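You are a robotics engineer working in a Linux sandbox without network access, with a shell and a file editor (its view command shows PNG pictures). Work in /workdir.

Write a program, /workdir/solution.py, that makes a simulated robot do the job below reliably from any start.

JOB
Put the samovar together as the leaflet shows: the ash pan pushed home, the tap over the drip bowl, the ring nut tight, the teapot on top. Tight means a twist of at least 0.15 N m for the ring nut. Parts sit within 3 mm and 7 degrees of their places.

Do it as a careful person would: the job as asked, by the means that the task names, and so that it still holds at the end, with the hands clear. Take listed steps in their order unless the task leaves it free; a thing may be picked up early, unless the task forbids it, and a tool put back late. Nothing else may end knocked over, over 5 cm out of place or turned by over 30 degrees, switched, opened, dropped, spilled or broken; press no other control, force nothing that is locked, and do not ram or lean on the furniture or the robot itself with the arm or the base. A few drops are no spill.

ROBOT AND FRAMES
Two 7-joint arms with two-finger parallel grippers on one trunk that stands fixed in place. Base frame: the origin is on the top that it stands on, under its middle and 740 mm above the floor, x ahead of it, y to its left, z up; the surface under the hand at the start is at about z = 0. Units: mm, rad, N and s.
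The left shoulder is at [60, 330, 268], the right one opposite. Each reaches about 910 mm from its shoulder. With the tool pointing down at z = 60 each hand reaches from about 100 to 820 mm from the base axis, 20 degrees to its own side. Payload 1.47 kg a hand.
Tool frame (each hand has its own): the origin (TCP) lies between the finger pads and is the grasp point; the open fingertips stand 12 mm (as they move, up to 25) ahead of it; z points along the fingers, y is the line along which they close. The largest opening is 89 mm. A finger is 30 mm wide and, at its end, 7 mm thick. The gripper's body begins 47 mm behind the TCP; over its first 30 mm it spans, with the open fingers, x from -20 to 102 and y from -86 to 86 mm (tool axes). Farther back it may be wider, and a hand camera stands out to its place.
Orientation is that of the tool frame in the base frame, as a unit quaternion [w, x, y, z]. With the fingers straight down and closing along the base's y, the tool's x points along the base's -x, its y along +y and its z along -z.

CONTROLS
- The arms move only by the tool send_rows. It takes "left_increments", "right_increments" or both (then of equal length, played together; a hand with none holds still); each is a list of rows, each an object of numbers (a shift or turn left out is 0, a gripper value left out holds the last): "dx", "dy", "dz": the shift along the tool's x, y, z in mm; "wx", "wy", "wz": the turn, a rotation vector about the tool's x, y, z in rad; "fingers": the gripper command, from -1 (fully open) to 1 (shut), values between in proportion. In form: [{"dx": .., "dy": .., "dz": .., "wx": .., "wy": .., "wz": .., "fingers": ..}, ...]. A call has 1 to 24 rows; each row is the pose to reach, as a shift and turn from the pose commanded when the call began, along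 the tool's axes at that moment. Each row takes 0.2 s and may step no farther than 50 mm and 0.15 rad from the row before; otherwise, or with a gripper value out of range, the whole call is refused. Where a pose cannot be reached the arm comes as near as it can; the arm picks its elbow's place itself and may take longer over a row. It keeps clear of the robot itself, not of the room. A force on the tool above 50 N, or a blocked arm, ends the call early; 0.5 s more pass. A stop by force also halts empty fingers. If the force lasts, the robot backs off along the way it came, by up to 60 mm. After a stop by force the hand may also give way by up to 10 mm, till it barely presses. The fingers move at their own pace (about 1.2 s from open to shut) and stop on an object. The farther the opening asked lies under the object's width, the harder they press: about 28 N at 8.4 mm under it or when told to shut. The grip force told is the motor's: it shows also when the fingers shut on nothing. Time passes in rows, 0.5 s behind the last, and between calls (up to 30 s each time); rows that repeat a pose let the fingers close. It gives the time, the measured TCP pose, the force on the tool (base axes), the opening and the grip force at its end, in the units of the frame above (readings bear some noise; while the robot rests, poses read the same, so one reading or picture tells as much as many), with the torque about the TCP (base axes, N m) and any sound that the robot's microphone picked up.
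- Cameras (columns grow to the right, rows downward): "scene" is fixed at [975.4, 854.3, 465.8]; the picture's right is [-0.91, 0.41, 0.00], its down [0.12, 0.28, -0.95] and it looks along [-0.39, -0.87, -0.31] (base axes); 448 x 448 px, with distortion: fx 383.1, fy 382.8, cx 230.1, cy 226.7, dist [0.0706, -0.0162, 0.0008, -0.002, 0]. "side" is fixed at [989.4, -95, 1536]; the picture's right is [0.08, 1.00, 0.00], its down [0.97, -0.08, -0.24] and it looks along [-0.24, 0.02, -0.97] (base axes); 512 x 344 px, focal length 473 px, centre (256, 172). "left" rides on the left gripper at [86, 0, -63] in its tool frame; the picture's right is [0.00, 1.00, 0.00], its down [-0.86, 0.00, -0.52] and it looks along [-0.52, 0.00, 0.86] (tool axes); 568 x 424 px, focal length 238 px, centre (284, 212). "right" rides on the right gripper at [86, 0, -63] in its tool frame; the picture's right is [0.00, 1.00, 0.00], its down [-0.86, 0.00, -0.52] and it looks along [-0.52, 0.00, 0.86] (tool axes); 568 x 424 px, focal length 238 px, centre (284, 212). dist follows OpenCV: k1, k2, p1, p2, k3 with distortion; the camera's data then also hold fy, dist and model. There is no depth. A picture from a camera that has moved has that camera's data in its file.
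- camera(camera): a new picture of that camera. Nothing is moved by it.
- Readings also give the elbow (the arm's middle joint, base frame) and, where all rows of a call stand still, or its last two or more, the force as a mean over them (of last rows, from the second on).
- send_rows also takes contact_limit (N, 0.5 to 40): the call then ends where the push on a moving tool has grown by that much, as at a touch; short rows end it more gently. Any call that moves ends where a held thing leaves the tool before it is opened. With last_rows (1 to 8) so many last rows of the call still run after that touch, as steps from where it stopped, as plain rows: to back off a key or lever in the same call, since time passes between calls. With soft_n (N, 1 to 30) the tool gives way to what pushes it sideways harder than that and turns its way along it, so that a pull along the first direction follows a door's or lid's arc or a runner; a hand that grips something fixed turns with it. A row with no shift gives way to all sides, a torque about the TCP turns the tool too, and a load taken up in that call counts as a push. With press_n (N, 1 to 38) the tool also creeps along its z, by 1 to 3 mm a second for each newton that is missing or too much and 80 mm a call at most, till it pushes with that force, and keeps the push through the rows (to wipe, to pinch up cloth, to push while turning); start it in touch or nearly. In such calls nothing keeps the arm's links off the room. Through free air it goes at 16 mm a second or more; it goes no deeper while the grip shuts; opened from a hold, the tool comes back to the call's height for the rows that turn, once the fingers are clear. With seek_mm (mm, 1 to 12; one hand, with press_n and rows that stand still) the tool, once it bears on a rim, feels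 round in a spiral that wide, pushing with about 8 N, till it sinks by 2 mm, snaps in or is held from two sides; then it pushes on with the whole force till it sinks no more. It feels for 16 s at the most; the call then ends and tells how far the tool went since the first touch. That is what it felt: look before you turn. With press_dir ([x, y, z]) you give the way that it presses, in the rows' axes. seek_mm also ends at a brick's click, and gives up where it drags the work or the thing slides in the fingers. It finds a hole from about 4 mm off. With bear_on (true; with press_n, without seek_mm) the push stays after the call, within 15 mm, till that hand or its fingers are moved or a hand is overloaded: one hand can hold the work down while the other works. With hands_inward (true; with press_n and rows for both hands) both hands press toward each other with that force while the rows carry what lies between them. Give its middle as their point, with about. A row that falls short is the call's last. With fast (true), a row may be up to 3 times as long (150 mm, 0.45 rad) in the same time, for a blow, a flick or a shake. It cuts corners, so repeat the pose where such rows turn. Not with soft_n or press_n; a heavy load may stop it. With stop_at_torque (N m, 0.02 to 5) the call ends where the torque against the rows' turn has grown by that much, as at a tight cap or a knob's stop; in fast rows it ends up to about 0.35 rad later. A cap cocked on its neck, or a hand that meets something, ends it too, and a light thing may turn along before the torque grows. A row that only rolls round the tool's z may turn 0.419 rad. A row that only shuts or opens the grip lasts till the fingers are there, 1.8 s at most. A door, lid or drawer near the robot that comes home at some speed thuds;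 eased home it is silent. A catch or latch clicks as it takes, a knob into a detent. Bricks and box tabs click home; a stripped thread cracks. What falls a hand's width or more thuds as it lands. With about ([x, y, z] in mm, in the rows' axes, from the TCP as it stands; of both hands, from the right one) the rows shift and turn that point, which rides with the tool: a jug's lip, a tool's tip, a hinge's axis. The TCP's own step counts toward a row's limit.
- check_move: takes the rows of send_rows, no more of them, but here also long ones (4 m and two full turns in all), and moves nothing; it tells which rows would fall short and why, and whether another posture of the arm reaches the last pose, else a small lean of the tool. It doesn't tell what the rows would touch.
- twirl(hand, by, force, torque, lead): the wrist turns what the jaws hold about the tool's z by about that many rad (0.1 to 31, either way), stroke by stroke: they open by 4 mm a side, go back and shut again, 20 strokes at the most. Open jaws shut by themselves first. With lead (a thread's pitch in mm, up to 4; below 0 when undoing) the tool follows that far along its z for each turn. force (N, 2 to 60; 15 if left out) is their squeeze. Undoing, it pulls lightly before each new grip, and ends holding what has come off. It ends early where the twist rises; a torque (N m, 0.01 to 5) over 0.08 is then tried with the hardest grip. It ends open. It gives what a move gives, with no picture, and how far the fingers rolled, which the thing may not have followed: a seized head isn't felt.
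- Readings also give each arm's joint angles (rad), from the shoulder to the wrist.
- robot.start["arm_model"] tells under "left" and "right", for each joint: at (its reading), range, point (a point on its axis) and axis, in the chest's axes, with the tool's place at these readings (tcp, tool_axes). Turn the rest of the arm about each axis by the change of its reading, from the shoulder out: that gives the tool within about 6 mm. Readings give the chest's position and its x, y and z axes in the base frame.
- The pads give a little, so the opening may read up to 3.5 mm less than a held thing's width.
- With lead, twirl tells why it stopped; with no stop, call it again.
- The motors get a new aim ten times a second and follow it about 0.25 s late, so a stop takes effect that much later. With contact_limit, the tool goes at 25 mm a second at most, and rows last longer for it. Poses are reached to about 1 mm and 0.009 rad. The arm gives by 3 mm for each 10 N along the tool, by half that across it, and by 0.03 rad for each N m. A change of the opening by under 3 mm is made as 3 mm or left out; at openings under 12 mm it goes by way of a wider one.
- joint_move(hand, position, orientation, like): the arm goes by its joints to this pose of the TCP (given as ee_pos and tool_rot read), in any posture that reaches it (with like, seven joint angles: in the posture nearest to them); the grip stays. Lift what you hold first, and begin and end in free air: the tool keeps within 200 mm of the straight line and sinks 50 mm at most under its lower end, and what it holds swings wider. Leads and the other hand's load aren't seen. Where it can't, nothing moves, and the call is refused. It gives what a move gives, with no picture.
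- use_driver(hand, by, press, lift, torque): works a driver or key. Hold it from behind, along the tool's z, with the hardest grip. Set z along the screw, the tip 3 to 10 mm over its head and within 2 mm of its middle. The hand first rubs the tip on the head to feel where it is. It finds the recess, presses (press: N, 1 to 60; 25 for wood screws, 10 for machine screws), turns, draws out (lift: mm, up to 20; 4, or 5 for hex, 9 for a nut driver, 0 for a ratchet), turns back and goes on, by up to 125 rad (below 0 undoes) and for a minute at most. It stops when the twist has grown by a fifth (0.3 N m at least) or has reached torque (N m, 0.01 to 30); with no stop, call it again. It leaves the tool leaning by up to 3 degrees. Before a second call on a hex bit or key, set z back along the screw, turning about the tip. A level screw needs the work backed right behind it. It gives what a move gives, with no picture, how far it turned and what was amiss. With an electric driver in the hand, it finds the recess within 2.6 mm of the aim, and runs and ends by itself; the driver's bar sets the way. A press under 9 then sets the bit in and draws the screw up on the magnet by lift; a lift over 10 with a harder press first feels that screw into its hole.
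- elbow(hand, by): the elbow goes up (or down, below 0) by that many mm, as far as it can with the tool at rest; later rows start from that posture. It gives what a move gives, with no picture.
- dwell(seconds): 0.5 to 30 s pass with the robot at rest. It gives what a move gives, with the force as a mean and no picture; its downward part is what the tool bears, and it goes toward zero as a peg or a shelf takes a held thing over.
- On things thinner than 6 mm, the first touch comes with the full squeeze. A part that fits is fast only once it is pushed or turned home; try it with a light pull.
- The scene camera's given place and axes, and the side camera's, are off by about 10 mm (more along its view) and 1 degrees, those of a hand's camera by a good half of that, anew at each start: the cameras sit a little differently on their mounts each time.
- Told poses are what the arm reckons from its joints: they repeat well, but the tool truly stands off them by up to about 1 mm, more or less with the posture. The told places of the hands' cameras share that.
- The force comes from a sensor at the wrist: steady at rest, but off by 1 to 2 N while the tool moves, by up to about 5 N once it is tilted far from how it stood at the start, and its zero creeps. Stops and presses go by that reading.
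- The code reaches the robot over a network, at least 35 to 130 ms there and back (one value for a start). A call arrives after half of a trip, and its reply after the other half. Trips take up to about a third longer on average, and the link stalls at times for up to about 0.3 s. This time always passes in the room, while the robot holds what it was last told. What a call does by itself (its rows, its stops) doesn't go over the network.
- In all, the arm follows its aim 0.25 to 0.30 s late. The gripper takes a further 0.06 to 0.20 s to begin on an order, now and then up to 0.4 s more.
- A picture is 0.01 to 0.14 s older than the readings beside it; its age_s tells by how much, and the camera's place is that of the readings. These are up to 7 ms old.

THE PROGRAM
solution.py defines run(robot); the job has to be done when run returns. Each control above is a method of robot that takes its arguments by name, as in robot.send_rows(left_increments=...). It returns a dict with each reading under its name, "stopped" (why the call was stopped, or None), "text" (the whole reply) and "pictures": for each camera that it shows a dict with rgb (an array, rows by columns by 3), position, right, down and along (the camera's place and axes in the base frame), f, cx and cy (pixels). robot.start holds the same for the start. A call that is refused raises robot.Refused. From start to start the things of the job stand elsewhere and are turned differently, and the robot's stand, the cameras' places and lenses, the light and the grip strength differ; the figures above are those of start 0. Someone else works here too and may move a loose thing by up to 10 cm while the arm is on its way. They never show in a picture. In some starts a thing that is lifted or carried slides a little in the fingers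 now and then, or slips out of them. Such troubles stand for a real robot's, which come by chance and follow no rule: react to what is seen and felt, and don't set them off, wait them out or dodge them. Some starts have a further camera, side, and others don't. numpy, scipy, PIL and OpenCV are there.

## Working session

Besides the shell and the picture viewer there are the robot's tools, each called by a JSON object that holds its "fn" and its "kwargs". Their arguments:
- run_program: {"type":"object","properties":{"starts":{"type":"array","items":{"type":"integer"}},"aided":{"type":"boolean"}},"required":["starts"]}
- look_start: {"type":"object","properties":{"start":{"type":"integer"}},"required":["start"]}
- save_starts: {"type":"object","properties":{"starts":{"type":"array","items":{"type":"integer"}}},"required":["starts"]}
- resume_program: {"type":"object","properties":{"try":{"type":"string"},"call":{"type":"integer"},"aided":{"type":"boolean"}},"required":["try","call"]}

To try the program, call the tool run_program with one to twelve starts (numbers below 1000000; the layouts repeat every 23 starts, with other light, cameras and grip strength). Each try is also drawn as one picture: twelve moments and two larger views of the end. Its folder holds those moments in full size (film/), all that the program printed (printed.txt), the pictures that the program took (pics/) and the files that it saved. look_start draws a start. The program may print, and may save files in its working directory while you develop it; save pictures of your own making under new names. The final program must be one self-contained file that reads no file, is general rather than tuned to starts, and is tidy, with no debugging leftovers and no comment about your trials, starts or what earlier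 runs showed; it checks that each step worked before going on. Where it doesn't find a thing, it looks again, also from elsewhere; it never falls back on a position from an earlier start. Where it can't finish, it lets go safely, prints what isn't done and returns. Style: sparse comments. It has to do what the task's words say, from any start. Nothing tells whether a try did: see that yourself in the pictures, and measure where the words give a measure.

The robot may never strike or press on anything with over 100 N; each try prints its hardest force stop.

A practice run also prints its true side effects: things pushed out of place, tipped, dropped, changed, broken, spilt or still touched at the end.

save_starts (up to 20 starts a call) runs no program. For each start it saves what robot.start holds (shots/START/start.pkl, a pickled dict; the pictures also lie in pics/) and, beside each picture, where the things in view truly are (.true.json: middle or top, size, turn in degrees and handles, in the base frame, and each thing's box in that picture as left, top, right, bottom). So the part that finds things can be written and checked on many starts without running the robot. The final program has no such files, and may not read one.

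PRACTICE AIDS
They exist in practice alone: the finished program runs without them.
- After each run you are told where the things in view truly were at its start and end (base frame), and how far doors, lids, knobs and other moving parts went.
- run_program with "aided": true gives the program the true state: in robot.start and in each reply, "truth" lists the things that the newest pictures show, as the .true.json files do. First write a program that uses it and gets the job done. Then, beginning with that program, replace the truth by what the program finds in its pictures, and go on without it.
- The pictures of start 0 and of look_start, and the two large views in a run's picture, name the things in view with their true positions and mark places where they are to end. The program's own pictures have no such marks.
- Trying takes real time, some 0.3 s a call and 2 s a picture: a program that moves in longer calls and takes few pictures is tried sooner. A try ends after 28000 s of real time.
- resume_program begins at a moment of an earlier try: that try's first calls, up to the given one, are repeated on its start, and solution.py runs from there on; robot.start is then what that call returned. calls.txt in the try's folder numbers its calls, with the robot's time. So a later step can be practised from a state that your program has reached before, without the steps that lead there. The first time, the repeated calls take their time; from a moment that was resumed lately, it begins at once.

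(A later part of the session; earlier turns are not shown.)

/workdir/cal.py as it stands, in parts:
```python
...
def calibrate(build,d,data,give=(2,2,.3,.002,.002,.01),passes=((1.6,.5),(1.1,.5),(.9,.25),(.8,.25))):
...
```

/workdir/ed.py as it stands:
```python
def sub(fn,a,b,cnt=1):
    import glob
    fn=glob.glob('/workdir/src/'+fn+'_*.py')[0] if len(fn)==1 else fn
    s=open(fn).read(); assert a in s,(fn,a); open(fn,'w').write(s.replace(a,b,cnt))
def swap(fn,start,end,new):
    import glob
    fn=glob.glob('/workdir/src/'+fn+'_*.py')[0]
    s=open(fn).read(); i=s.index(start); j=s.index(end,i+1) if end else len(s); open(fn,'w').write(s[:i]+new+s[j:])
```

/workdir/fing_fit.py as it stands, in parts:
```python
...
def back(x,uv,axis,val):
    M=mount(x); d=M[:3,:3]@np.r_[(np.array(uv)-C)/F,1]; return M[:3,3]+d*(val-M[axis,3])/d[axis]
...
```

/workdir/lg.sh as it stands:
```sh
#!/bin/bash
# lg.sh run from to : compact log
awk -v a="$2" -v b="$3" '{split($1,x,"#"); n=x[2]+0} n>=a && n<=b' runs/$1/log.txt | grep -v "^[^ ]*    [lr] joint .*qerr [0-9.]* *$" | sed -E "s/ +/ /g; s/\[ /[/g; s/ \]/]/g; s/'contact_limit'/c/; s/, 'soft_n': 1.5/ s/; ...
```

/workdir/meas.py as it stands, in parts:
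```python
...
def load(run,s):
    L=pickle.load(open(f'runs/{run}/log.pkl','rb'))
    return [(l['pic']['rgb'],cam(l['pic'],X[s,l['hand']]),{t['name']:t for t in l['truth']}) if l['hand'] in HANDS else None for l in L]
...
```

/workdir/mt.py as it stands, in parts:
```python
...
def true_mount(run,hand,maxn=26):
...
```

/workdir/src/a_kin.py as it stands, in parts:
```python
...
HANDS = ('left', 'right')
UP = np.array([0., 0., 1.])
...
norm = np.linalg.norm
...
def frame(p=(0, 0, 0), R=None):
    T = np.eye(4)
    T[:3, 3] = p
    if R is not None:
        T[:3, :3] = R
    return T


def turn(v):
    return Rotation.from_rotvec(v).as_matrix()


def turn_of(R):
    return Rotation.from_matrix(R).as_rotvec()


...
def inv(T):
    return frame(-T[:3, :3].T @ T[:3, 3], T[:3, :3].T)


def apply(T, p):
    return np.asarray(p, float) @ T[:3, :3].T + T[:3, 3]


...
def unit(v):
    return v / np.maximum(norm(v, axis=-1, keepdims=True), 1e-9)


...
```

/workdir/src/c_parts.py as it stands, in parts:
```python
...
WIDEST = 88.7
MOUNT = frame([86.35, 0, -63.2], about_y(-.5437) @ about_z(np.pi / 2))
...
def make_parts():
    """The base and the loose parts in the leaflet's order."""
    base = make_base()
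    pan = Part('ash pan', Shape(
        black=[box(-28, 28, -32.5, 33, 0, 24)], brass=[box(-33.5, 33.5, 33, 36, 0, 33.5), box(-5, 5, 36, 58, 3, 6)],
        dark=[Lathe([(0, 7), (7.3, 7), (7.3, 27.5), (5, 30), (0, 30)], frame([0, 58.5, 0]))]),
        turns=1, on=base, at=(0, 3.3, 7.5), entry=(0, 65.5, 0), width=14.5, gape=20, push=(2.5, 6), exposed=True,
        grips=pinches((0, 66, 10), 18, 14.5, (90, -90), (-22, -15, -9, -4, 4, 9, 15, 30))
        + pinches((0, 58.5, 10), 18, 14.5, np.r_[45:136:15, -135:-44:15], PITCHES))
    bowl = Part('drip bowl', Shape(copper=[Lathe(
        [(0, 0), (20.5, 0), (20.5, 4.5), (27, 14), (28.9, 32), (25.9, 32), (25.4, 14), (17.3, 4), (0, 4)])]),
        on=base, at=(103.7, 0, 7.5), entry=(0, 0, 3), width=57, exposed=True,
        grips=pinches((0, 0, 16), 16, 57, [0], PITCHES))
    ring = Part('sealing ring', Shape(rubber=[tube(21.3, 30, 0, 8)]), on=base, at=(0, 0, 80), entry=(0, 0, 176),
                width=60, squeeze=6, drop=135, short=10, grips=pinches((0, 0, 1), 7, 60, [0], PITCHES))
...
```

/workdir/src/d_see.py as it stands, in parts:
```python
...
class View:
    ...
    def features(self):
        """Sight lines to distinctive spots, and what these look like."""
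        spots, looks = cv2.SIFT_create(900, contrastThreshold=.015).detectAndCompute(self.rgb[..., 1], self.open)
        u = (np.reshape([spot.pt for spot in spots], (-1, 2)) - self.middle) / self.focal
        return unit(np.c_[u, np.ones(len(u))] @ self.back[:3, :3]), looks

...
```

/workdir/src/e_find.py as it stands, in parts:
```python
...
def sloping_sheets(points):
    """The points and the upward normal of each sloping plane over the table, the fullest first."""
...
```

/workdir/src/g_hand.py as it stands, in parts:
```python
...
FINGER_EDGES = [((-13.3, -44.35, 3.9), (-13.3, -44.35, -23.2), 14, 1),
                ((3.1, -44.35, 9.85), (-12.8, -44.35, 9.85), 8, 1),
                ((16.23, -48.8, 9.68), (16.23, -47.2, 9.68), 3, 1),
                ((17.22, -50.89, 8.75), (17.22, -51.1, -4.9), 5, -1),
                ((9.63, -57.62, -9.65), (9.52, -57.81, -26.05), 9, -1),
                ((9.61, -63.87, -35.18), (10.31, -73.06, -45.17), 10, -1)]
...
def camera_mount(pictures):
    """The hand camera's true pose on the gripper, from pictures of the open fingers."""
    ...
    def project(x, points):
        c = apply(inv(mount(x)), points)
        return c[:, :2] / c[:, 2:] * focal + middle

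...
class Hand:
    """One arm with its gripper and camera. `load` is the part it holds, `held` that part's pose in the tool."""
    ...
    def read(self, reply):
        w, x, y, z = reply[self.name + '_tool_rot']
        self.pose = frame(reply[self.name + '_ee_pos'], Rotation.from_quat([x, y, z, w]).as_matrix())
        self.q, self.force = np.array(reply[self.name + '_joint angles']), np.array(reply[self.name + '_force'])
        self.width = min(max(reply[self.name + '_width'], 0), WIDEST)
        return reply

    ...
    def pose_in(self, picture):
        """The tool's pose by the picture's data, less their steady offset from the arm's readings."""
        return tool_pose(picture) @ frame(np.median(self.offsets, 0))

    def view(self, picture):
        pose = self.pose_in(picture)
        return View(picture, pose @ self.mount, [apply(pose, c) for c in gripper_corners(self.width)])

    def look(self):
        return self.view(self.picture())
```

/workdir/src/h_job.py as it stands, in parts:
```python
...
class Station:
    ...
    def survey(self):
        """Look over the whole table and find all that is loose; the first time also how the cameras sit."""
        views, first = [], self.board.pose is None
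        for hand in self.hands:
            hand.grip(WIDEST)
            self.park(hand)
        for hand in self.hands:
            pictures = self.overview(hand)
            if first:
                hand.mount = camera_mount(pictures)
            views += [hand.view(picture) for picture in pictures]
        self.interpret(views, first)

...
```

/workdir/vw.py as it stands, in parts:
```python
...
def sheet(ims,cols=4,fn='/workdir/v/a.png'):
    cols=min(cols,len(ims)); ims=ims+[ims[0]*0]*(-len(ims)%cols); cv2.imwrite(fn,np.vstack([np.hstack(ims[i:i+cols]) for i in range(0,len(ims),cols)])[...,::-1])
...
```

View /workdir/v/a.png

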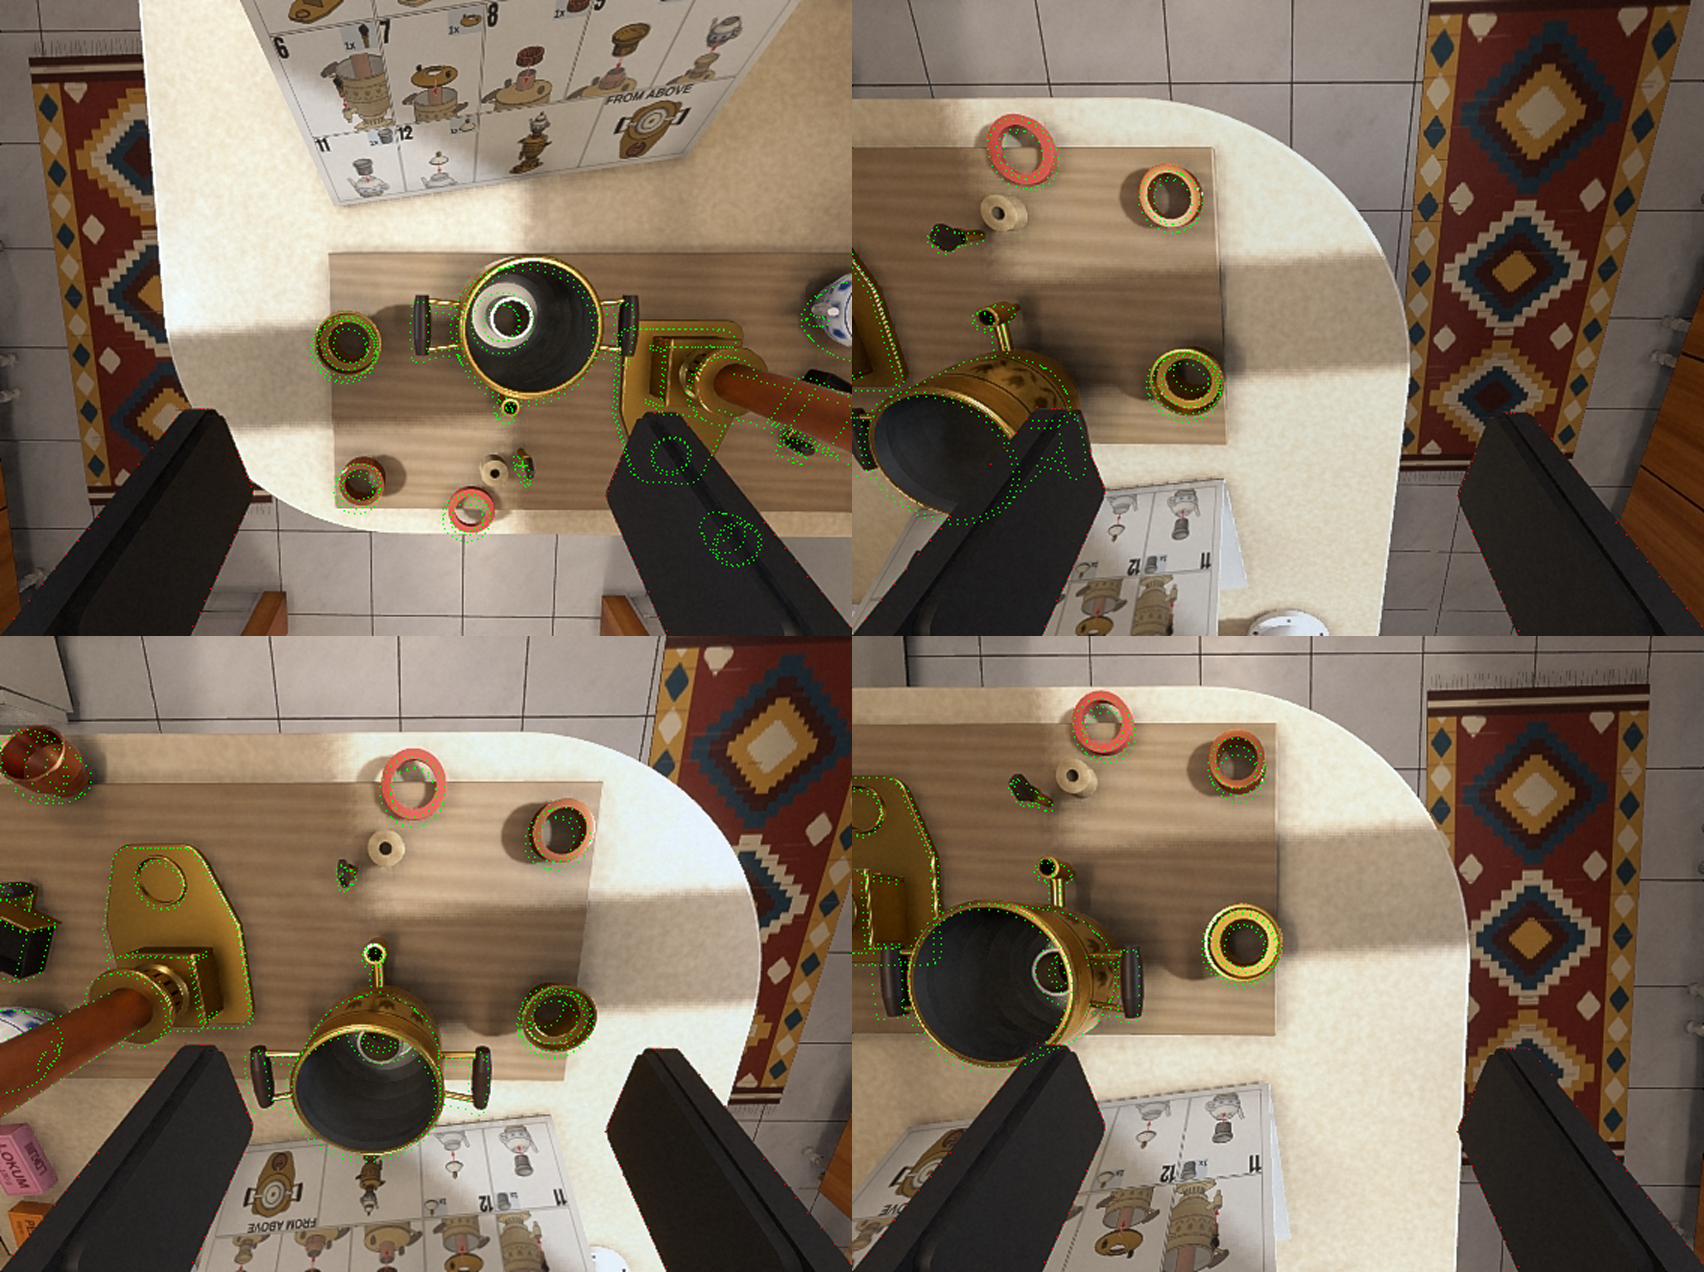

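```bash
cd /workdir; export OMP_NUM_THREADS=1; python3 mt.py 017_start5028 017_start5034 017_start5032 020_start5031 > o1.txt & python3 mt.py 020_start5025 020_start5018 016_start4010 020_start5030 > o2.txt; wait; cat o1.txt o2.txt; grep -n "def matched_points" -A32 src/e_find.py
```

```text
017_start5028 l [-0.2  0.3  0.6] [-0.03, 0.04, -0.12] r [0.1 0.2 0.4] [0.01, 0.1, -0.17]
017_start5034 l [0.9 0.4 0.6] [0.09, -0.16, 0.1] r [ 0.9  0.1 -0.2] [-0.08, -0.1, 0.17]
017_start5032 l [0.3 0.4 0.2] [0.11, -0.04, 0.0] r [-0.6  0.4  0.5] [-0.02, 0.13, -0.0]
020_start5031 l [-0.3  0.4  0.8] [-0.09, 0.0, -0.08] r [-0.3  0.5  0.5] [0.09, 0.14, -0.19]
020_start5025 l [0.4 0.6 1.1] [0.02, -0.06, -0.15] r [-0.5  0.5  0.6] [0.01, 0.1, -0.03]
020_start5018 l [-0.7  0.3  0.5] [0.04, 0.14, -0.0] r [0.2 0.1 0.3] [0.07, -0.1, -0.05]
016_start4010 l [-0.4  0.6  0.9] [0.03, 0.01, 0.03] r [0.5 0.1 0.3] [-0.18, 0.06, 0.11]
020_start5030 l [-0.4  0.2  0.6] [0.06, 0.12, -0.05] r [-0.1  0.6  0.8] [0.13, 0.1, -0.03]
147:def matched_points(views):
148-    """Spots that two views show alike, placed where their sight lines cross."""
149-    found = [np.zeros((0, 3))]
150-    for (a, rays_a, looks_a), (b, rays_b, looks_b) in combinations([(v.eye, *v.features()) for v in views], 2):
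151-        if 90 < norm(a - b) < 500 and min(len(rays_a), len(rays_b)) > 5:
152-            pairs = cv2.BFMatcher(crossCheck=True).match(looks_a, looks_b)
153-            r, s = rays_a[[m.queryIdx for m in pairs]], rays_b[[m.trainIdx for m in pairs]]
154-            n = np.cross(r, s)
155-            reach = (np.cross(b - a, s) * n).sum(1) / ((n * n).sum(1) + 1e-9)
156-            found.append((a + reach[:, None] * r)[(abs(unit(n) @ (b - a)) < 3) & (norm(n, axis=1) > .2) & (reach > 0)])
157-    return np.concatenate(found)
158-
159-
160-def sloping_sheets(points):
161-    """The points and the upward normal of each sloping plane over the table, the fullest first."""
162-    points = points[(abs(points - [450, 0, 155]) < [450, 800, 125]).all(1)]
163-    points = points[np.unique(points // 8, axis=0, return_index=True)[1]]
164-    while len(points) > 15:
165-        a, b, c = points[np.random.default_rng(0).integers(len(points), size=(3, 6000))]
166-        on = [(abs((points - p) @ n) < 4) & (norm(points - p, axis=1) < 330) & (.35 < abs(n[2]) < .85)
167-              for p, n in zip(a, unit(np.cross(b - a, c - a)))]
168-        on = max(on, key=np.sum)
169-        if on.sum() < 10:
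170-            return
171-        n = np.linalg.svd(points[on] - points[on].mean(0), full_matrices=False)[2][2]
172-        yield points[on], n * np.sign(n[2])
173-        points = points[~on]
174-
175-
176-def leaflet_poses(shape, points, normal):
177-    """Poses, standing or on its back, that put the leaflet's face into the plane of the points."""
178-    standing = normal[2] < .6
179-    R = about_z(np.arctan2(normal[1], normal[0]) + (0 if standing else np.pi))
```

```bash
cd /workdir; export OMP_NUM_THREADS=1; cat > /tmp/a.py <<'E'
exec(open('mt.py').read().split('if __name__')[0])
np.set_printoptions(precision=2)
r='021_start6008'
ds=[pickle.load(open(f'runs/{r}/view{i}.pkl','rb')) for i in range(16)]
d=[x for x in ds if x['hand']=='right']
M=M0=camera_mount([dict(x['picture'],rgb=cv2.imdecode(x['png'],1)) for x in d])
_lv=lv
def lv(run,i):
    v=_lv(run,i); v.d['mount']=M; return v
for k in range(3):
    x=true_mount(r,'right',40); M=M@frame(x[:3],turn(x[3:]/100)); E=inv(MOUNT)@M; print(x[:3],np.degrees(x[3:]/100),E[:3,3],np.degrees(turn_of(E[:3,:3])))
ims=[]
for m_ in (M0,M):
    v=lv(r,14); C=v.d['pose']@m_; v.eye,v.back=C[:3,3],inv(C); im=(255*(np.median([lv(r,i).raw for i in range(8,16)],0)/255)**.5).astype(np.uint8)[250:]
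    im=cv2.resize(im,None,fx=3,fy=3,interpolation=cv2.INTER_CUBIC)
    for a,b,c,d in FINGER_EDGES:
        for m in (1,-1):
            for u in v.project(apply(v.d['pose'],np.linspace(a,b,c)*[1,m,1])): cv2.circle(im,tuple(np.int32((u+.5-[0,250])*3)),1,(255,0,0),-1)
    ims.append(im)
sheet(ims,1)
E
PYTHONPATH=$PYTHONPATH:. python3 /tmp/a.py
```

```text
[ 2.33 -1.16  2.26] [-1.2  -0.79  0.49] [ 0.8   3.07 25.4 ] [-0.09 -0.68 -0.14]
[ 0.   -0.03  0.04] [-0.01 -0.    0.01] [ 0.8   3.04 25.44] [-0.1  -0.68 -0.13]
[ 0. -0.  0.] [-0. -0.  0.] [ 0.8   3.03 25.44] [-0.1  -0.68 -0.13]
```

View /workdir/v/a.png

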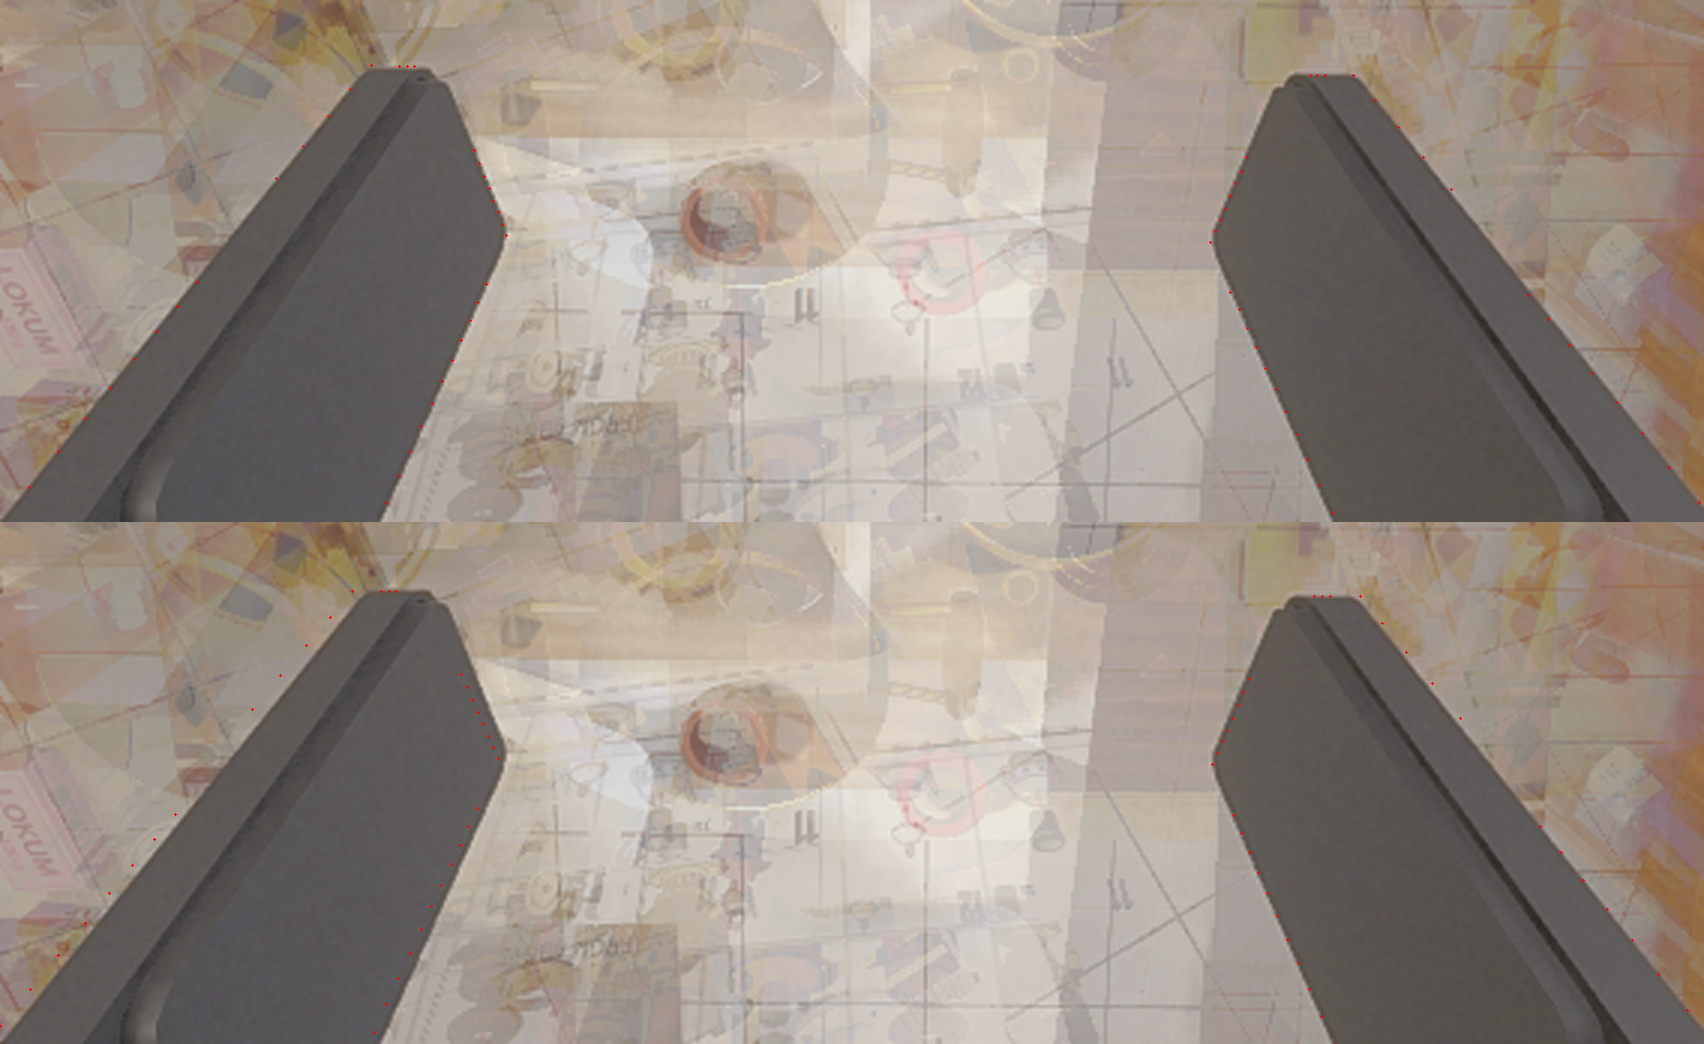

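```bash
cd /workdir; export OMP_NUM_THREADS=1; cat > /tmp/e.py <<'E'
from ed import *
sub('d','''        """Sight lines to distinctive spots, and what these look like."""''','''        """Sight lines to distinctive spots, in the camera's axes, and what these look like."""''')
sub('d',"return unit(np.c_[u, np.ones(len(u))] @ self.back[:3, :3]), looks","return unit(np.c_[u, np.ones(len(u))]), looks")
swap('e',"def matched_points(","def sloping_sheets(",'''def like_spots(views):
    """For spots that two views show alike: the numbers of the views (2, n) and the sight lines in them (2, n, 3)."""
    features, found = [view.features() for view in views], [((0, 1), (UP, UP))]
    for i, j in combinations(range(len(views)), 2):
        (rays_i, looks_i), (rays_j, looks_j) = features[i], features[j]
        if 90 < norm(views[i].eye - views[j].eye) < 500 and min(len(rays_i), len(rays_j)) > 5:
            pairs = cv2.BFMatcher(crossCheck=True).match(looks_i, looks_j)
            found += [((i, j), (rays_i[m.queryIdx], rays_j[m.trainIdx])) for m in pairs]
    return [np.swapaxes(column, 0, 1) for column in zip(*found)]


def crossings(cameras, numbers, rays):
    """Where pairs of sight lines pass each other, by how much and how far from the camera; and whether they cross."""
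    (a, b), (r, s) = cameras[numbers, :3, 3], (cameras[numbers, :3, :3] @ rays[..., None])[..., 0]
    n = np.cross(r, s)
    reach = (np.cross(b - a, s) * n).sum(1) / ((n * n).sum(1) + 1e-9)
    return a + reach[:, None] * r, (unit(n) * (b - a)).sum(1), reach, (norm(n, axis=1) > .2) & (reach > 150)


def matched_points(views):
    points, miss, _, cross = crossings(np.array([inv(view.back) for view in views]), *like_spots(views))
    return points[cross & (abs(miss) < 3)]


''')
sub('g','''    def look(self):''','''    def calibrate(self, pictures):
        """Find the camera's mount by the fingers, then turn it about them till the pictures agree with each other."""
        self.mount = by_fingers = camera_mount(pictures)
        poses = np.array([self.pose_in(picture) for picture in pictures])
        numbers, rays = like_spots([self.view(picture) for picture in pictures])

        def mount(x):
            return frame(R=turn(x / 100)) @ by_fingers

        x = np.zeros(3)
        for spread in (4, 2, 1):
            _, miss, reach, cross = crossings(poses @ mount(x), numbers, rays)
            k = cross & (abs(miss) < spread * reach / 80)
            x = least_squares(lambda x: np.r_[crossings(poses @ mount(x), numbers[:, k], rays[:, k])[1] * 240 / reach[k],
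                                              x * PRIOR], x, loss='cauchy', f_scale=spread / 2).x
        self.mount = mount(x); self.dbg = x, k.sum()

    def look(self):''')
sub('h',"hand.mount = camera_mount(pictures)","hand.calibrate(pictures)")
E
PYTHONPATH=$PYTHONPATH:. python3 /tmp/e.py; cat > cm2.py <<'E'
exec(open('mt.py').read().split('if __name__')[0])
import vw
np.set_printoptions(precision=2)
vw.PRIOR=1
_lv=lv
def lv(run,i):
    v=_lv(run,i); v.d['mount']=M; return v
R=['021_start6008']+[os.path.basename(r) for r in sorted(glob.glob('runs/017*')+glob.glob('runs/020*'))]
out={}
for r in R[int(sys.argv[1])::2]:
    ds=[pickle.load(open(f'runs/{r}/view{i}.pkl','rb')) for i in range(16)]
    for h in HANDS:
        d=[x for x in ds if x['hand']==h and x['call']<45]
        H=Hand.__new__(Hand); H.width=WIDEST; H.pose_in=lambda p:p['pose']
        pics=[dict(x['picture'],rgb=cv2.imdecode(x['png'],1),pose=x['pose']) for x in d]
        t=time.time(); H.calibrate(pics); t=time.time()-t
        M=F=inv(frame(R=turn(H.dbg[0]/100)))@H.mount
        for k in range(1+(r=='021_start6008')): x=true_mount(r,h); M=M@frame(x[:3],turn(x[3:]/100))
        out[r,h]=F,M
        e=lambda A:np.degrees(turn_of((M@inv(A))[:3,:3]))
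        print(r,h[0],H.dbg[1],'fingers',e(F),'scene',e(H.mount),'t',(M[:3,3]-F[:3,3]),(M[:3,3]-H.mount[:3,3]),'%.1fs'%t,flush=True)
pickle.dump(out,open(f'/tmp/tm{sys.argv[1]}.pkl','wb'))
E
python3 cm2.py 0 > o1.txt 2>&1 & python3 cm2.py 1 > o2.txt 2>&1; wait; cat o1.txt o2.txt
```

```text
021_start6008 l 929 fingers [-0.02  0.2  -0.01] scene [-0.02  0.07  0.06] t [-1.75  0.75  0.65] [-1.59  0.86  0.85] 3.6s
021_start6008 r 1391 fingers [ 0.44 -1.22  0.82] scene [ 0.   -0.03  0.2 ] t [-0.08  2.48  2.57] [-1.02  1.36  1.1 ] 3.9s
017_start5017 l 830 fingers [-0.05  0.09 -0.05] scene [-0.06 -0.09  0.07] t [-1.21 -0.19  0.68] [-0.97  0.02  0.99] 3.7s
017_start5017 r 1089 fingers [-0.   -0.06 -0.24] scene [0.13 0.03 0.03] t [-0.35  0.24  0.  ] [-0.44  0.79 -0.13] 3.9s
017_start5028 l 802 fingers [ 0.03 -0.03 -0.11] scene [-0.05 -0.04 -0.01] t [-0.54 -0.14  0.35] [-0.53 -0.06  0.37] 3.6s
017_start5028 r 1398 fingers [ 0.02  0.01 -0.19] scene [ 0.04 -0.05 -0.04] t [-0.39  0.18  0.26] [-0.35  0.41  0.35] 3.8s
017_start5033 l 803 fingers [0.08 0.06 0.12] scene [ 0.    0.02 -0.  ] t [-0.54  0.78  0.11] [-0.5   0.51  0.18] 3.3s
017_start5033 r 1075 fingers [-0.03  0.13 -0.05] scene [-0.04 -0.11 -0.03] t [-0.82 -0.36  0.51] [-0.54 -0.35  0.87] 3.6s
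017_start5036 l 854 fingers [-0.08  0.03  0.01] scene [-0.11 -0.1  -0.  ] t [-0.27 -0.37  0.08] [-0.12 -0.43  0.29] 3.5s
017_start5036 r 1538 fingers [-0.08 -0.07 -0.1 ] scene [-0.01 -0.07 -0.04] t [-0.37 -0.14  0.39] [-0.38  0.04  0.38] 3.7s
020_start5021 l 882 fingers [-0.15  0.05 -0.18] scene [-0.13 -0.04 -0.03] t [-0.58 -0.75  0.22] [-0.48 -0.49  0.36] 3.8s
020_start5021 r 1094 fingers [-0.03  0.19 -0.09] scene [-0.06  0.08 -0.04] t [-1.27 -0.31  0.3 ] [-1.15 -0.26  0.46] 3.8s
020_start5026 l 587 fingers [0.16 0.   0.15] scene [-0.01 -0.02 -0.17] t [-0.21 -0.04 -0.12] [-0.18 -0.71 -0.1 ] 3.5s
020_start5026 r 1153 fingers [-0.1  -0.05  0.06] scene [-0.12 -0.03  0.04] t [-0.37 -0.38  0.6 ] [-0.39 -0.43  0.57] 3.6s
020_start5030 l 673 fingers [-0.08  0.06 -0.11] scene [-0.11 -0.03 -0.09] t [-0.48 -0.4   0.35] [-0.39 -0.4   0.48] 3.3s
020_start5030 r 1236 fingers [-0.06  0.13 -0.04] scene [-0.13 -0.09 -0.01] t [-0.92 -0.03  0.36] [-0.64 -0.07  0.72] 3.6s
020_start5035 l 739 fingers [-0.03  0.15 -0.25] scene [ 0.02  0.08 -0.09] t [-1.63 -0.72  0.1 ] [-1.54 -0.41  0.22] 3.7s
020_start5035 r 1008 fingers [-0.23  0.12 -0.1 ] scene [-0.28 -0.01  0.07] t [-0.58 -1.01 -0.45] [-0.43 -0.83 -0.27] 3.6s
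017_start5015 l 853 fingers [-0.05  0.09 -0.08] scene [-0.08  0.01 -0.04] t [-1.21  0.35  0.53] [-1.12  0.39  0.64] 3.5s
017_start5015 r 1197 fingers [-0.03  0.04 -0.06] scene [-0.09 -0.04 -0.11] t [-0.45 -0.26 -0.41] [-0.36 -0.39 -0.3 ] 3.8s
017_start5024 l 857 fingers [ 0.09  0.21 -0.14] scene [-0.04  0.07 -0.06] t [-1.45 -0.27 -0.6 ] [-1.27 -0.3  -0.38] 3.5s
017_start5024 r 1044 fingers [-0.05  0.2  -0.1 ] scene [-0.12  0.01 -0.01] t [-0.96 -0.43 -0.29] [-0.74 -0.38 -0.01] 3.7s
017_start5032 l 1046 fingers [0.04 0.1  0.03] scene [-0.06  0.03 -0.06] t [-0.46  0.28 -0.05] [-0.38  0.03  0.05] 3.9s
017_start5032 r 1285 fingers [-0.11 -0.03 -0.06] scene [-0.12  0.01 -0.05] t [-0.6  -0.63  0.21] [-0.63 -0.63  0.15] 4.0s
017_start5034 l 876 fingers [0.08 0.09 0.15] scene [ 0.06 -0.04 -0.02] t [-0.66  0.9   0.26] [-0.5   0.6   0.46] 3.5s
017_start5034 r 1071 fingers [ 0.03 -0.04  0.24] scene [-0.01 -0.03  0.14] t [-0.03  1.01 -0.26] [-0.03  0.83 -0.28] 3.7s
020_start5018 l 717 fingers [-0.11  0.04 -0.05] scene [-0.15 -0.06 -0.04] t [-0.52 -0.61  0.3 ] [-0.41 -0.64  0.44] 3.2s
020_start5018 r 1247 fingers [ 0.09  0.07 -0.01] scene [ 0.   -0.15 -0.09] t [-0.21  0.14  0.21] [ 0.1  -0.1   0.57] 3.4s
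020_start5025 l 831 fingers [ 0.14  0.03 -0.08] scene [ 0.05  0.04 -0.02] t [-1.11  0.44  0.64] [-1.12  0.44  0.62] 3.7s
020_start5025 r 904 fingers [-0.09  0.02 -0.12] scene [-0.17  0.05  0.01] t [-0.74 -0.58  0.24] [-0.78 -0.47  0.18] 3.8s
020_start5027 l 857 fingers [-0.03  0.12 -0.15] scene [-0.08  0.11 -0.1 ] t [-1.04 -0.67  0.07] [-1.02 -0.66  0.1 ] 4.1s
020_start5027 r 1264 fingers [-0.   -0.06  0.08] scene [-0.07 -0.01  0.01] t [-0.4   0.01  0.21] [-0.45 -0.16  0.12] 3.8s
020_start5031 l 701 fingers [ 0.05 -0.04 -0.07] scene [-0.    0.07 -0.09] t [-0.77 -0.28  0.42] [-0.87 -0.36  0.26] 3.9s
020_start5031 r 1202 fingers [-0.02  0.1  -0.24] scene [ 0.   -0.01 -0.06] t [-0.65 -0.28  0.15] [-0.54  0.01  0.32] 3.5s
```

```bash
cd /workdir; export OMP_NUM_THREADS=1; cat > /tmp/e.py <<'E'
from ed import *
swap('g',"        x = np.zeros(3)\n        for spread in","    def look(self):",'''        def misses(x, k):
            return np.r_[240 * crossings(poses @ mount(x), numbers[:, k], rays[:, k])[1] / reach[k], x]

        x = np.zeros(3)
        for slack in (4, 2, 1):
            _, miss, reach, cross = crossings(poses @ mount(x), numbers, rays)
            x = least_squares(misses, x, args=[cross & (abs(miss) < slack * reach / 80)], loss='cauchy',
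                              f_scale=slack / 2).x
        self.mount = mount(x)

''')
sub('c',"width=14.5, gape=20, push=(2.5, 6), exposed=True,","width=14.5, gape=20, push=(2.5, 6),")
E
PYTHONPATH=$PYTHONPATH:. python3 /tmp/e.py; ./lg.sh 021_start6021 39 85 190 | grep -v " found "; echo ...; ./lg.sh 021_start6021 420 452 190
```

```text
54s#39 mount ash pan 
54s#39 set_aside base 
54s#39 take base 
54s#39 inspect base right 
91s#43 settle base [16, 17] m=0.53 [697.8 -163.7 12.] err [0.2 -0.9 0.] tilt 0.0/0 yaw 0.3
98s#46 r [0 0 0] at [638.2 -163. 120.8] F [-0.2 0. 0.] w 88.8 0.1 
98s#47 settle base [16, 17, 18] m=0.51 [697.9 -164.4 12.] err [0.2 -1.5 0.] tilt 0.0/0 yaw 0.1
98s#47 fit base [18] m=0.49 [698.7 -164.7 11.5] err [0.5 -1.7 -0.4] tilt 0.1/0 yaw -0.2
98s#47 grasp base right 
102s#48 r [0.4 0.6 35.3] {c: 8} at [655.3 -162.4 89.8] F [-0.1 0.1 -0.1] w 88.8 0.1 
104s#49 r [-0.4 -1.4 34.7] {c: 6} at [671.4 -164.4 64.5] F [-1.2 -0.4 0.2] w 88.8 0.1 STOP8 Fnged by as much as was a 
106s#50 r [1. 1. -65.2] at [638. -162.8 120.2] F [-0.1 0.1 -0.2] w 88.8 0.0 
106s#50 SETBACK grasp the fingers met something at the base
106s#50 mount ash pan 
106s#50 set_aside base 
106s#50 take base 
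106s#50 inspect base right 
122s#55 settle base [19, 20] m=0.56 [697.8 -163. 12.] err [-0.1 -0.2 0.] tilt 0.0/0 yaw -0.2
129s#58 r [0 0 0] at [637.7 -161.7 120.5] F [0. 0. -0.1] w 88.8 0.0 
129s#59 settle base [19, 20, 21] m=0.52 [697.6 -164. 12.] err [-0.1 -1.2 0.] tilt 0.0/0 yaw 0.1
129s#59 fit base [21] m=0.52 [697.9 -164.2 11.6] err [0. -1.3 -0.4] tilt 0.1/0 yaw 0.1
129s#59 grasp base right 
134s#60 r [-0. -0.5 35.1] {c: 8} at [655.5 -162.6 90.2] F [-0.2 0. -0.1] w 88.8 0.0 
136s#61 r [0.2 -0.5 34.9] {c: 6} at [671.5 -162.8 60.4] F [-1. -0.1 -0.2] w 88.8 0.0 STOP8 Fnged by as much as was a 
138s#62 r [-0.9 -0.7 -68.9] at [637.6 -163.2 121.2] F [0. -0.3 -0.1] w 88.8 0.1 
138s#62 SETBACK grasp the fingers met something at the base
138s#62 mount ash pan 
138s#62 set_aside base 
138s#62 take base 
138s#62 inspect base right 
152s#67 settle base [22, 23] m=0.55 [697.9 -163.1 12.] err [0. -0.3 0.] tilt 0.0/0 yaw -0.3
160s#69 r [0 0 0] at [696.4 -231.1 120.8] F [-0.1 -0.3 -0.1] w 88.8 0.1 
160s#70 settle base [22, 23, 24] m=0.48 [698. -164. 12.] err [0.2 -1.2 0.] tilt 0.0/0 yaw -0.0
160s#70 fit base [24] m=0.45 [698. -164.7 10.9] err [0.6 0.2 -0.4] tilt 0.9/0 yaw 0.1
160s#70 grasp base right 
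165s#71 r [0.1 -0.2 35.1] {c: 8} at [697.1 -213.2 90.1] F [0. -0.1 -0.2] w 88.8 0.1 
167s#72 r [1. 0. 34.3] {c: 6} at [696.8 -196.8 59.6] F [-0.1 -0.2 -0.2] w 88.8 0.0 
169s#73 r [0 0 0] at [695.3 -197.1 59.3] F [-4.7 -1.7 2.4] w 76.7 24.0 
175s#74 r [-55.6 110. 32.] {c: 25} at [590.2 -135.2 59.1] F [0.5 -5.5 -0.2] w 78.1 24.1 
176s#75 r [0 0 0] at [590. -135.3 59.] F [-0.1 -0.2 -0.1] w 88.8 0.1 
178s#76 r [-0. 0.1 -25.] at [577.3 -137.4 81.6] F [-0.1 -0.2 -0.3] w 88.8 0.1 
180s#77 r [0. -0.2 -45.] at [557.3 -148.6 120.6] F [0. 0.1 -0.2] w 88.8 0.0 
180s#77 inspect base right 
187s#82 settle base [25, 26] m=0.53 [616.3 -121.8 12.] err [0.6 -0.4 0.] tilt 0.0/0 yaw -0.7
187s#82 take ash pan 
187s#82 inspect ash pan right 
...
879s#422 l [0 0 0] at [657. 21.8 136.9] F [-0.8 0.3 -0.3] w 76.4 0.1 
879s#423 settle infuser [105, 106, 107] m=0.74 [674.3 -8.8 12.] err [0.3 0.2 0.] tilt 0.0/0
879s#423 fit infuser [107] m=0.91 [674.2 -8.7 11.8] err [0.2 0.3 -0.2] tilt 0.0/0
879s#423 grasp infuser left 
882s#424 l [-0.4 0.8 35.4] {c: 8} at [664.7 6.2 106.1] F [-0.7 0.2 -0.2] w 76.4 0.0 
884s#425 l [-0.3 -0.9 34.7] {c: 6} at [674.5 -7.5 75.6] F [-0.8 0.2 -0.1] w 76.4 0.0 
886s#426 l [0 0 0] at [674.5 -7.5 75.9] F [-0.9 -0.1 0.3] w 54.0 23.8 
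888s#427 l [7.5 -0. -13.] at [674.6 -7.7 90.6] F [-1.1 -0.1 -0.6] w 54.0 24.3 
889s#428 l [22.5 -0.1 -39.] at [673.9 -7.2 135.8] F [-0.8 0. -0.6] w 54.0 23.2 
889s#429 held infuser 108 [674.3 -6.8 71.8] err [0.4 0.8 -0.2] tilt 1.0/0 
889s#429 insert left 
894s#431 l joint at [615.9 30.4 463.8] F [-0.8 0.1 -1.1] w 38.4 0.0 qerr 0.10 stopped (left hand): the held thing left the tool; the commanded pose is now the measured one heard: thud
896s#432 l [0 0 0] at [615.8 30.2 465.9] F [-0.8 0.2 -0.1] w 64.4 0.1 
898s#433 l [-0.2 -0.1 -25.] at [609.1 41.6 488.] F [-0.7 -0.1 -0.3] w 64.4 0.0 
899s#434 l [-0.3 -0.1 -45.] at [597.7 61.6 526.2] F [-1.1 0.1 -0.4] w 64.4 0.0 
899s#434 SETBACK insert the infuser slipped out
899s#434 mount infuser 
899s#434 locate infuser 
899s#434 search infuser 
914s#442 find infuser [533.1 -55.1 58.5] tilt 179 err [1. -0.5 0.5] tilt 178.9/180
922s#443 inspect infuser right 
931s#449 settle infuser [112, 113] m=0.63 [532.8 -55.8 58.4] err [1.2 -0.7 0.4] tilt 179.0/180
931s#449 SETBACK mount the infuser is out of reach
931s#449 mount infuser 
931s#449 inspect infuser right 
```

```bash
cd /workdir; sed -n 1,146p src/e_find.py; sed -n '/^def sloping/,$p' src/e_find.py; cat devdrop.py; grep -h "slipped out\|shifted in" runs/0*/log.txt | grep SETBACK | sed -E 's/.*SETBACK //' | sort | uniq -c
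```

```text
# ---------------------------------------------------------------- searching

DIRECTIONS = 8
GRID = 3.5
BYTE = 250


class TopView:
    """A view turned to look straight down, as layers of edge directions and colours; rows run along x."""
    half = 230

    def __init__(self, view):
        self.eye, self.focal = view.eye, view.focal
        slope = np.arange(-self.half, self.half + 1) / view.focal
        rays = np.stack([*np.meshgrid(slope, slope, indexing='ij'), np.full((len(slope),) * 2, -1)], -1)
        rgb, shown = view.colours(view.eye + 100 * rays), view.shows(view.eye + 100 * rays)
        weight = np.float32(shown * (1 - norm(rays[..., :2], axis=2) / slope[-1]).clip(0, .5))
        tensor, tone = edge_tensor(rgb, shown), tones(rgb)

        def packed(layer, levelled):
            return np.int8(np.round(BYTE * weight * (layer - levelled * blur(layer, 14))))

        self.weight = np.int8(BYTE * weight)
        self.layers = {name: packed(likeness(tone, name), .3) for name in COLOURS}
        for k in range(DIRECTIONS):
            a = np.pi * k / DIRECTIONS
            edge = edginess(contrast(tensor, np.float32([np.cos(a), -np.sin(a)])))
            self.layers[k] = packed(blur(cv2.dilate(edge, np.ones((3, 3))), .7), .8)

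    def read(self, layer, point, xs, ys):
        scale = self.focal / max(self.eye[2] - point[2], 1)
        i, j = (((along + point[k] - self.eye[k]) * scale + self.half + .5).astype(int).clip(0, 2 * self.half)
                for k, along in enumerate((xs, ys)))
        return layer[i][:, j]


def thinned(items, count):
    return np.random.default_rng(0).permutation(len(items))[:count]


def marks(shape, T):
    """Points of the shape seen from above, each with the layer it should show in and its weight."""
    eye = apply(inv(T), apply(T, shape.centre) + 500 * UP)
    p, tangent, weight = shape.outline(eye, max(2, shape.radius / 10))
    tangent = tangent @ T[:3, :3].T
    k = np.round(np.arctan2(tangent[:, 1], tangent[:, 0]) / np.pi * DIRECTIONS).astype(int) % DIRECTIONS
    edges = thinned(p, 60)
    top = np.flatnonzero(shape.facing @ T[2, :3] > .3)
    top = top[~shape.hides(shape.skin[top] + .5 * shape.facing[top], eye)]
    top = top[thinned(top, 20)]
    return ([(apply(T, p[i]), k[i], weight[i] / weight[edges].sum()) for i in edges]
            + [(apply(T, shape.skin[i]), shape.material[i], .4 / len(top)) for i in top])


def scan(shape, stances, tops, area):
    """Slide each stance over the area (x from, x to, y from, y to); yields the poses that stand out, best first."""
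    xs, ys = np.arange(*area[:2], GRID), np.arange(*area[2:], GRID)
    best, which = np.zeros((len(xs), len(ys))), np.zeros((len(xs), len(ys)), int)
    for n, T in enumerate(stances):
        score, seen, spots = 0 * best, 0 * best + .4 * BYTE, marks(shape, T)
        for top in tops:
            near = tuple(slice(*np.searchsorted(along, top.eye[k] + np.array([-1, 1]) * (top.eye[2] + shape.radius)))
                         for k, along in enumerate((xs, ys)))
            x, y = xs[near[0]], ys[near[1]]
            score[near] += sum(np.float32(w) * top.read(top.layers[key], p, x, y) for p, key, w in spots)
            seen[near] += np.mean([top.read(top.weight, p, x, y) for p, *_ in spots[::8]], 0)
        which[score / seen > best] = n
        best = np.maximum(best, score / seen)
    while best.max() > 0:
        i, j = np.unravel_index(best.argmax(), best.shape)
        yield best[i, j], shifted(stances[which[i, j]], [xs[i], ys[j], 0])
        best[np.hypot(xs[:, None] - xs[i], ys - ys[j]) < 8 + shape.radius / 4] = 0


def resting(shape, R, floor):
    """The shape turned by R, with its middle over the origin and its lowest point on the floor."""
    return frame([*-(R @ shape.centre)[:2], floor - (shape.skin @ R[2]).min()], R)


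def stances(part, fallen=False):
    """Ways in which a part may stand on the board or lean over its edge; or else lie."""
    yaws = [about_z(a) for a in np.arange(0, 2 * np.pi / part.turns, np.pi / 12)]
    if fallen:
        rolls = yaws[::3]
        ways = [about_z(a) @ about_y(np.pi / 2) @ R for a in np.arange(16) * np.pi / 8 for R in rolls]
        return [resting(part.shape, R, 12) for R in ways + [about_y(np.pi) @ R for R in yaws]]
    leans = [turn(ring_points(.45, 0, k * np.pi / 2)) for k in range(4 * (part.turns == ROUND))]
    return [resting(part.shape, R, 12) for R in yaws] + [resting(part.shape, R, 0) for R in leans]


def variants(part, T, board):
    """The ways a part may stand on, beside or over the board's edge, or turned round, with its top where T has it."""
    if tilt_of(T) > FALLEN:
        return [T @ upright((0, 0, 0), k * np.pi / 4) for k in range(1, 8 // part.turns)]
    shape, middle = part.shape, apply(inv(board.pose) @ T, part.shape.centre)[:2]
    outside = abs(middle) - board.shape.bounds[1, :2]
    k = outside.argmax()
    hinge, top = np.cross(UP, board.pose[:3, k] * np.sign(middle[k])), [*shape.centre[:2], shape.bounds[1, 2]]
    inner, outer = outside[k] < -.6 * shape.radius, outside[k] > .8 * shape.radius
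    ways = [(0, 12)] if inner else [(0, 0)] if outer else [(0, 12), (0, 0), (.25, 0), (.55, 0)]
    ways = [resting(shape, turn(lean * hinge) @ about_z(yaw_of(T)), floor) for lean, floor in ways]
    ways = [shifted(W, (apply(T, top) - apply(W, top)) * [1, 1, 0]) for W in ways]
    return ways + [W @ upright((0, 0, 0), np.pi) for W in ways if part.turns == 1]


def overlaps(part, T, other):
    """Whether the part at T would be in, over or under the other thing."""
    p = apply(inv(other.pose) @ T, part.balls[:, :3])
    eyes = apply(inv(other.pose), apply(T, part.shape.centre) + [2000 * UP, -2000 * UP])
    return np.mean(other.shape.hides(p, eyes[0]) | other.shape.hides(p, eyes[1])) > .3


def nearest_views(views, p, count):
    seeing = [view for view in views if view.shows(p + 15 * np.r_[np.eye(3), -np.eye(3)]).all()]
    return sorted(seeing, key=lambda view: norm((view.eye - p) * [1, 1, .5]))[:count]


def colour_match(shape, T, views):
    found = [0]
    for view in views:
        eye = apply(inv(T), view.eye)
        k = np.flatnonzero((unit(eye - shape.skin) * shape.facing).sum(1) > .4)
        k = k[thinned(k, 150)]
        k = k[~shape.hides(shape.skin[k] + .5 * shape.facing[k], eye) & view.shows(apply(T, shape.skin[k]))]
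        tone = tones(view.colours(apply(T, shape.skin[k]))) if len(k) else []
        found += [likeness(t, material) for t, material in zip(tone, shape.material[k])]
    return np.mean(found)


def shared_out(parts, found):
    """For each part one of its (rating, pose) pairs, such that no place is given twice and the sum is greatest."""
    places, offers = [], {}
    for i, part in enumerate(parts):
        for rating, T in sorted(found[i], key=lambda offer: offer[0]):
            p = apply(T, part.shape.centre)
            j = next((j for j, place in enumerate(places) if norm(place - p) < 28), len(places))
            places += [p] * (j == len(places))
            offers[i, j] = rating, T
    table = np.zeros((len(parts), len(parts) + len(places)))
    for key, (rating, _) in offers.items():
        table[key] = rating
    return [offers.get(key, (0, None)) for key in zip(*linear_sum_assignment(table, maximize=True))]


def sloping_sheets(points):
    """The points and the upward normal of each sloping plane over the table, the fullest first."""
    points = points[(abs(points - [450, 0, 155]) < [450, 800, 125]).all(1)]
    points = points[np.unique(points // 8, axis=0, return_index=True)[1]]
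    while len(points) > 15:
        a, b, c = points[np.random.default_rng(0).integers(len(points), size=(3, 6000))]
        on = [(abs((points - p) @ n) < 4) & (norm(points - p, axis=1) < 330) & (.35 < abs(n[2]) < .85)
              for p, n in zip(a, unit(np.cross(b - a, c - a)))]
        on = max(on, key=np.sum)
        if on.sum() < 10:
            return
        n = np.linalg.svd(points[on] - points[on].mean(0), full_matrices=False)[2][2]
        yield points[on], n * np.sign(n[2])
        points = points[~on]


def leaflet_poses(shape, points, normal):
    """Poses, standing or on its back, that put the leaflet's face into the plane of the points."""
    standing = normal[2] < .6
    R = about_z(np.arctan2(normal[1], normal[0]) + (0 if standing else np.pi))
    R = R @ about_y(np.arccos(normal[2]) * (1 if standing else -1) - rad(60))
    lateral, slope = R[:, 1], np.cross(normal, R[:, 1])
    middle = points.mean(0) + lateral * np.mean(np.percentile((points - points.mean(0)) @ lateral, [2, 98]))
    T = frame(middle - R @ [20, 0, 132], R)
    T = shifted(T, slope / slope[2] * ((0 if standing else 6) - apply(T, shape.skin)[:, 2].min() + 5))
    return [shifted(T, d * lateral) for d in range(-90, 91, 18)]

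# ---- development only: let go of some parts on purpose to practise recovery
DROPS={}
_carry=Job.carry
def carry(s,hand,place,entry):
    if not DROPS:
        rng=np.random.default_rng(int(abs(s.robot.start['left_ee_pos'][0])*10)+int(s.robot.start['right_ee_pos'][2]*10))
        DROPS.update({'tap key':0,rng.choice(['infuser','teapot lid']):rng.choice([0,50]),rng.choice(['crown','ash pan','drip bowl','tank lid','sealing ring']):50})
        log('PLANNED DROPS',DROPS)
    h=DROPS.get(hand.load.name)
    if h is not None:
        DROPS[hand.load.name]=None; log('FORCED DROP',hand.load.name,h)
        if h: hand.move(raised(hand.pose,h),15)
        w=hand.width; hand.grip(w+8); hand.grip(w-8); hand.check_grip()
    return _carry(s,hand,place,entry)
Job.carry=carry
_persist=persist
def persist(step,*a):
    try: return _persist(step,*a)
    except Setback as e:
        if not a or a[0].name!='tap key': raise
        log('GAVE UP key',e); j=ST['job']
        for h in j.hands:
            if h.load: j.put_away(h)
        a[0].lost=False; j.parts.remove(a[0])
      1 fetch the ash pan slipped out
      1 fetch the crown slipped out
      1 fetch the drip bowl slipped out
      1 fetch the infuser slipped out
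      3 fetch the ring nut slipped out
      8 fetch the samovar base slipped out
      1 fetch the samovar tank slipped out
      1 fetch the tank lid slipped out
      1 fetch the teapot has shifted in the fingers
      2 fetch the teapot slipped out
      2 insert the crown slipped out
      4 insert the drip bowl slipped out
      2 insert the infuser slipped out
      1 insert the sealing ring has shifted in the fingers
      2 insert the sealing ring slipped out
      6 insert the tap key slipped out
      1 insert the teapot has shifted in the fingers
      3 insert the teapot lid slipped out
      1 mount the crown slipped out
      1 mount the drip bowl slipped out
      1 mount the tank lid slipped out
      2 mount the teapot has shifted in the fingers
      1 set_down the samovar base slipped out
      2 set_down the sealing ring has shifted in the fingers
      1 set_down the tank lid slipped out
      2 set_down the teapot has shifted in the fingers
      1 take the infuser slipped out
      1 take the sealing ring has shifted in the fingers
      1 take the teapot has shifted in the fingers
```

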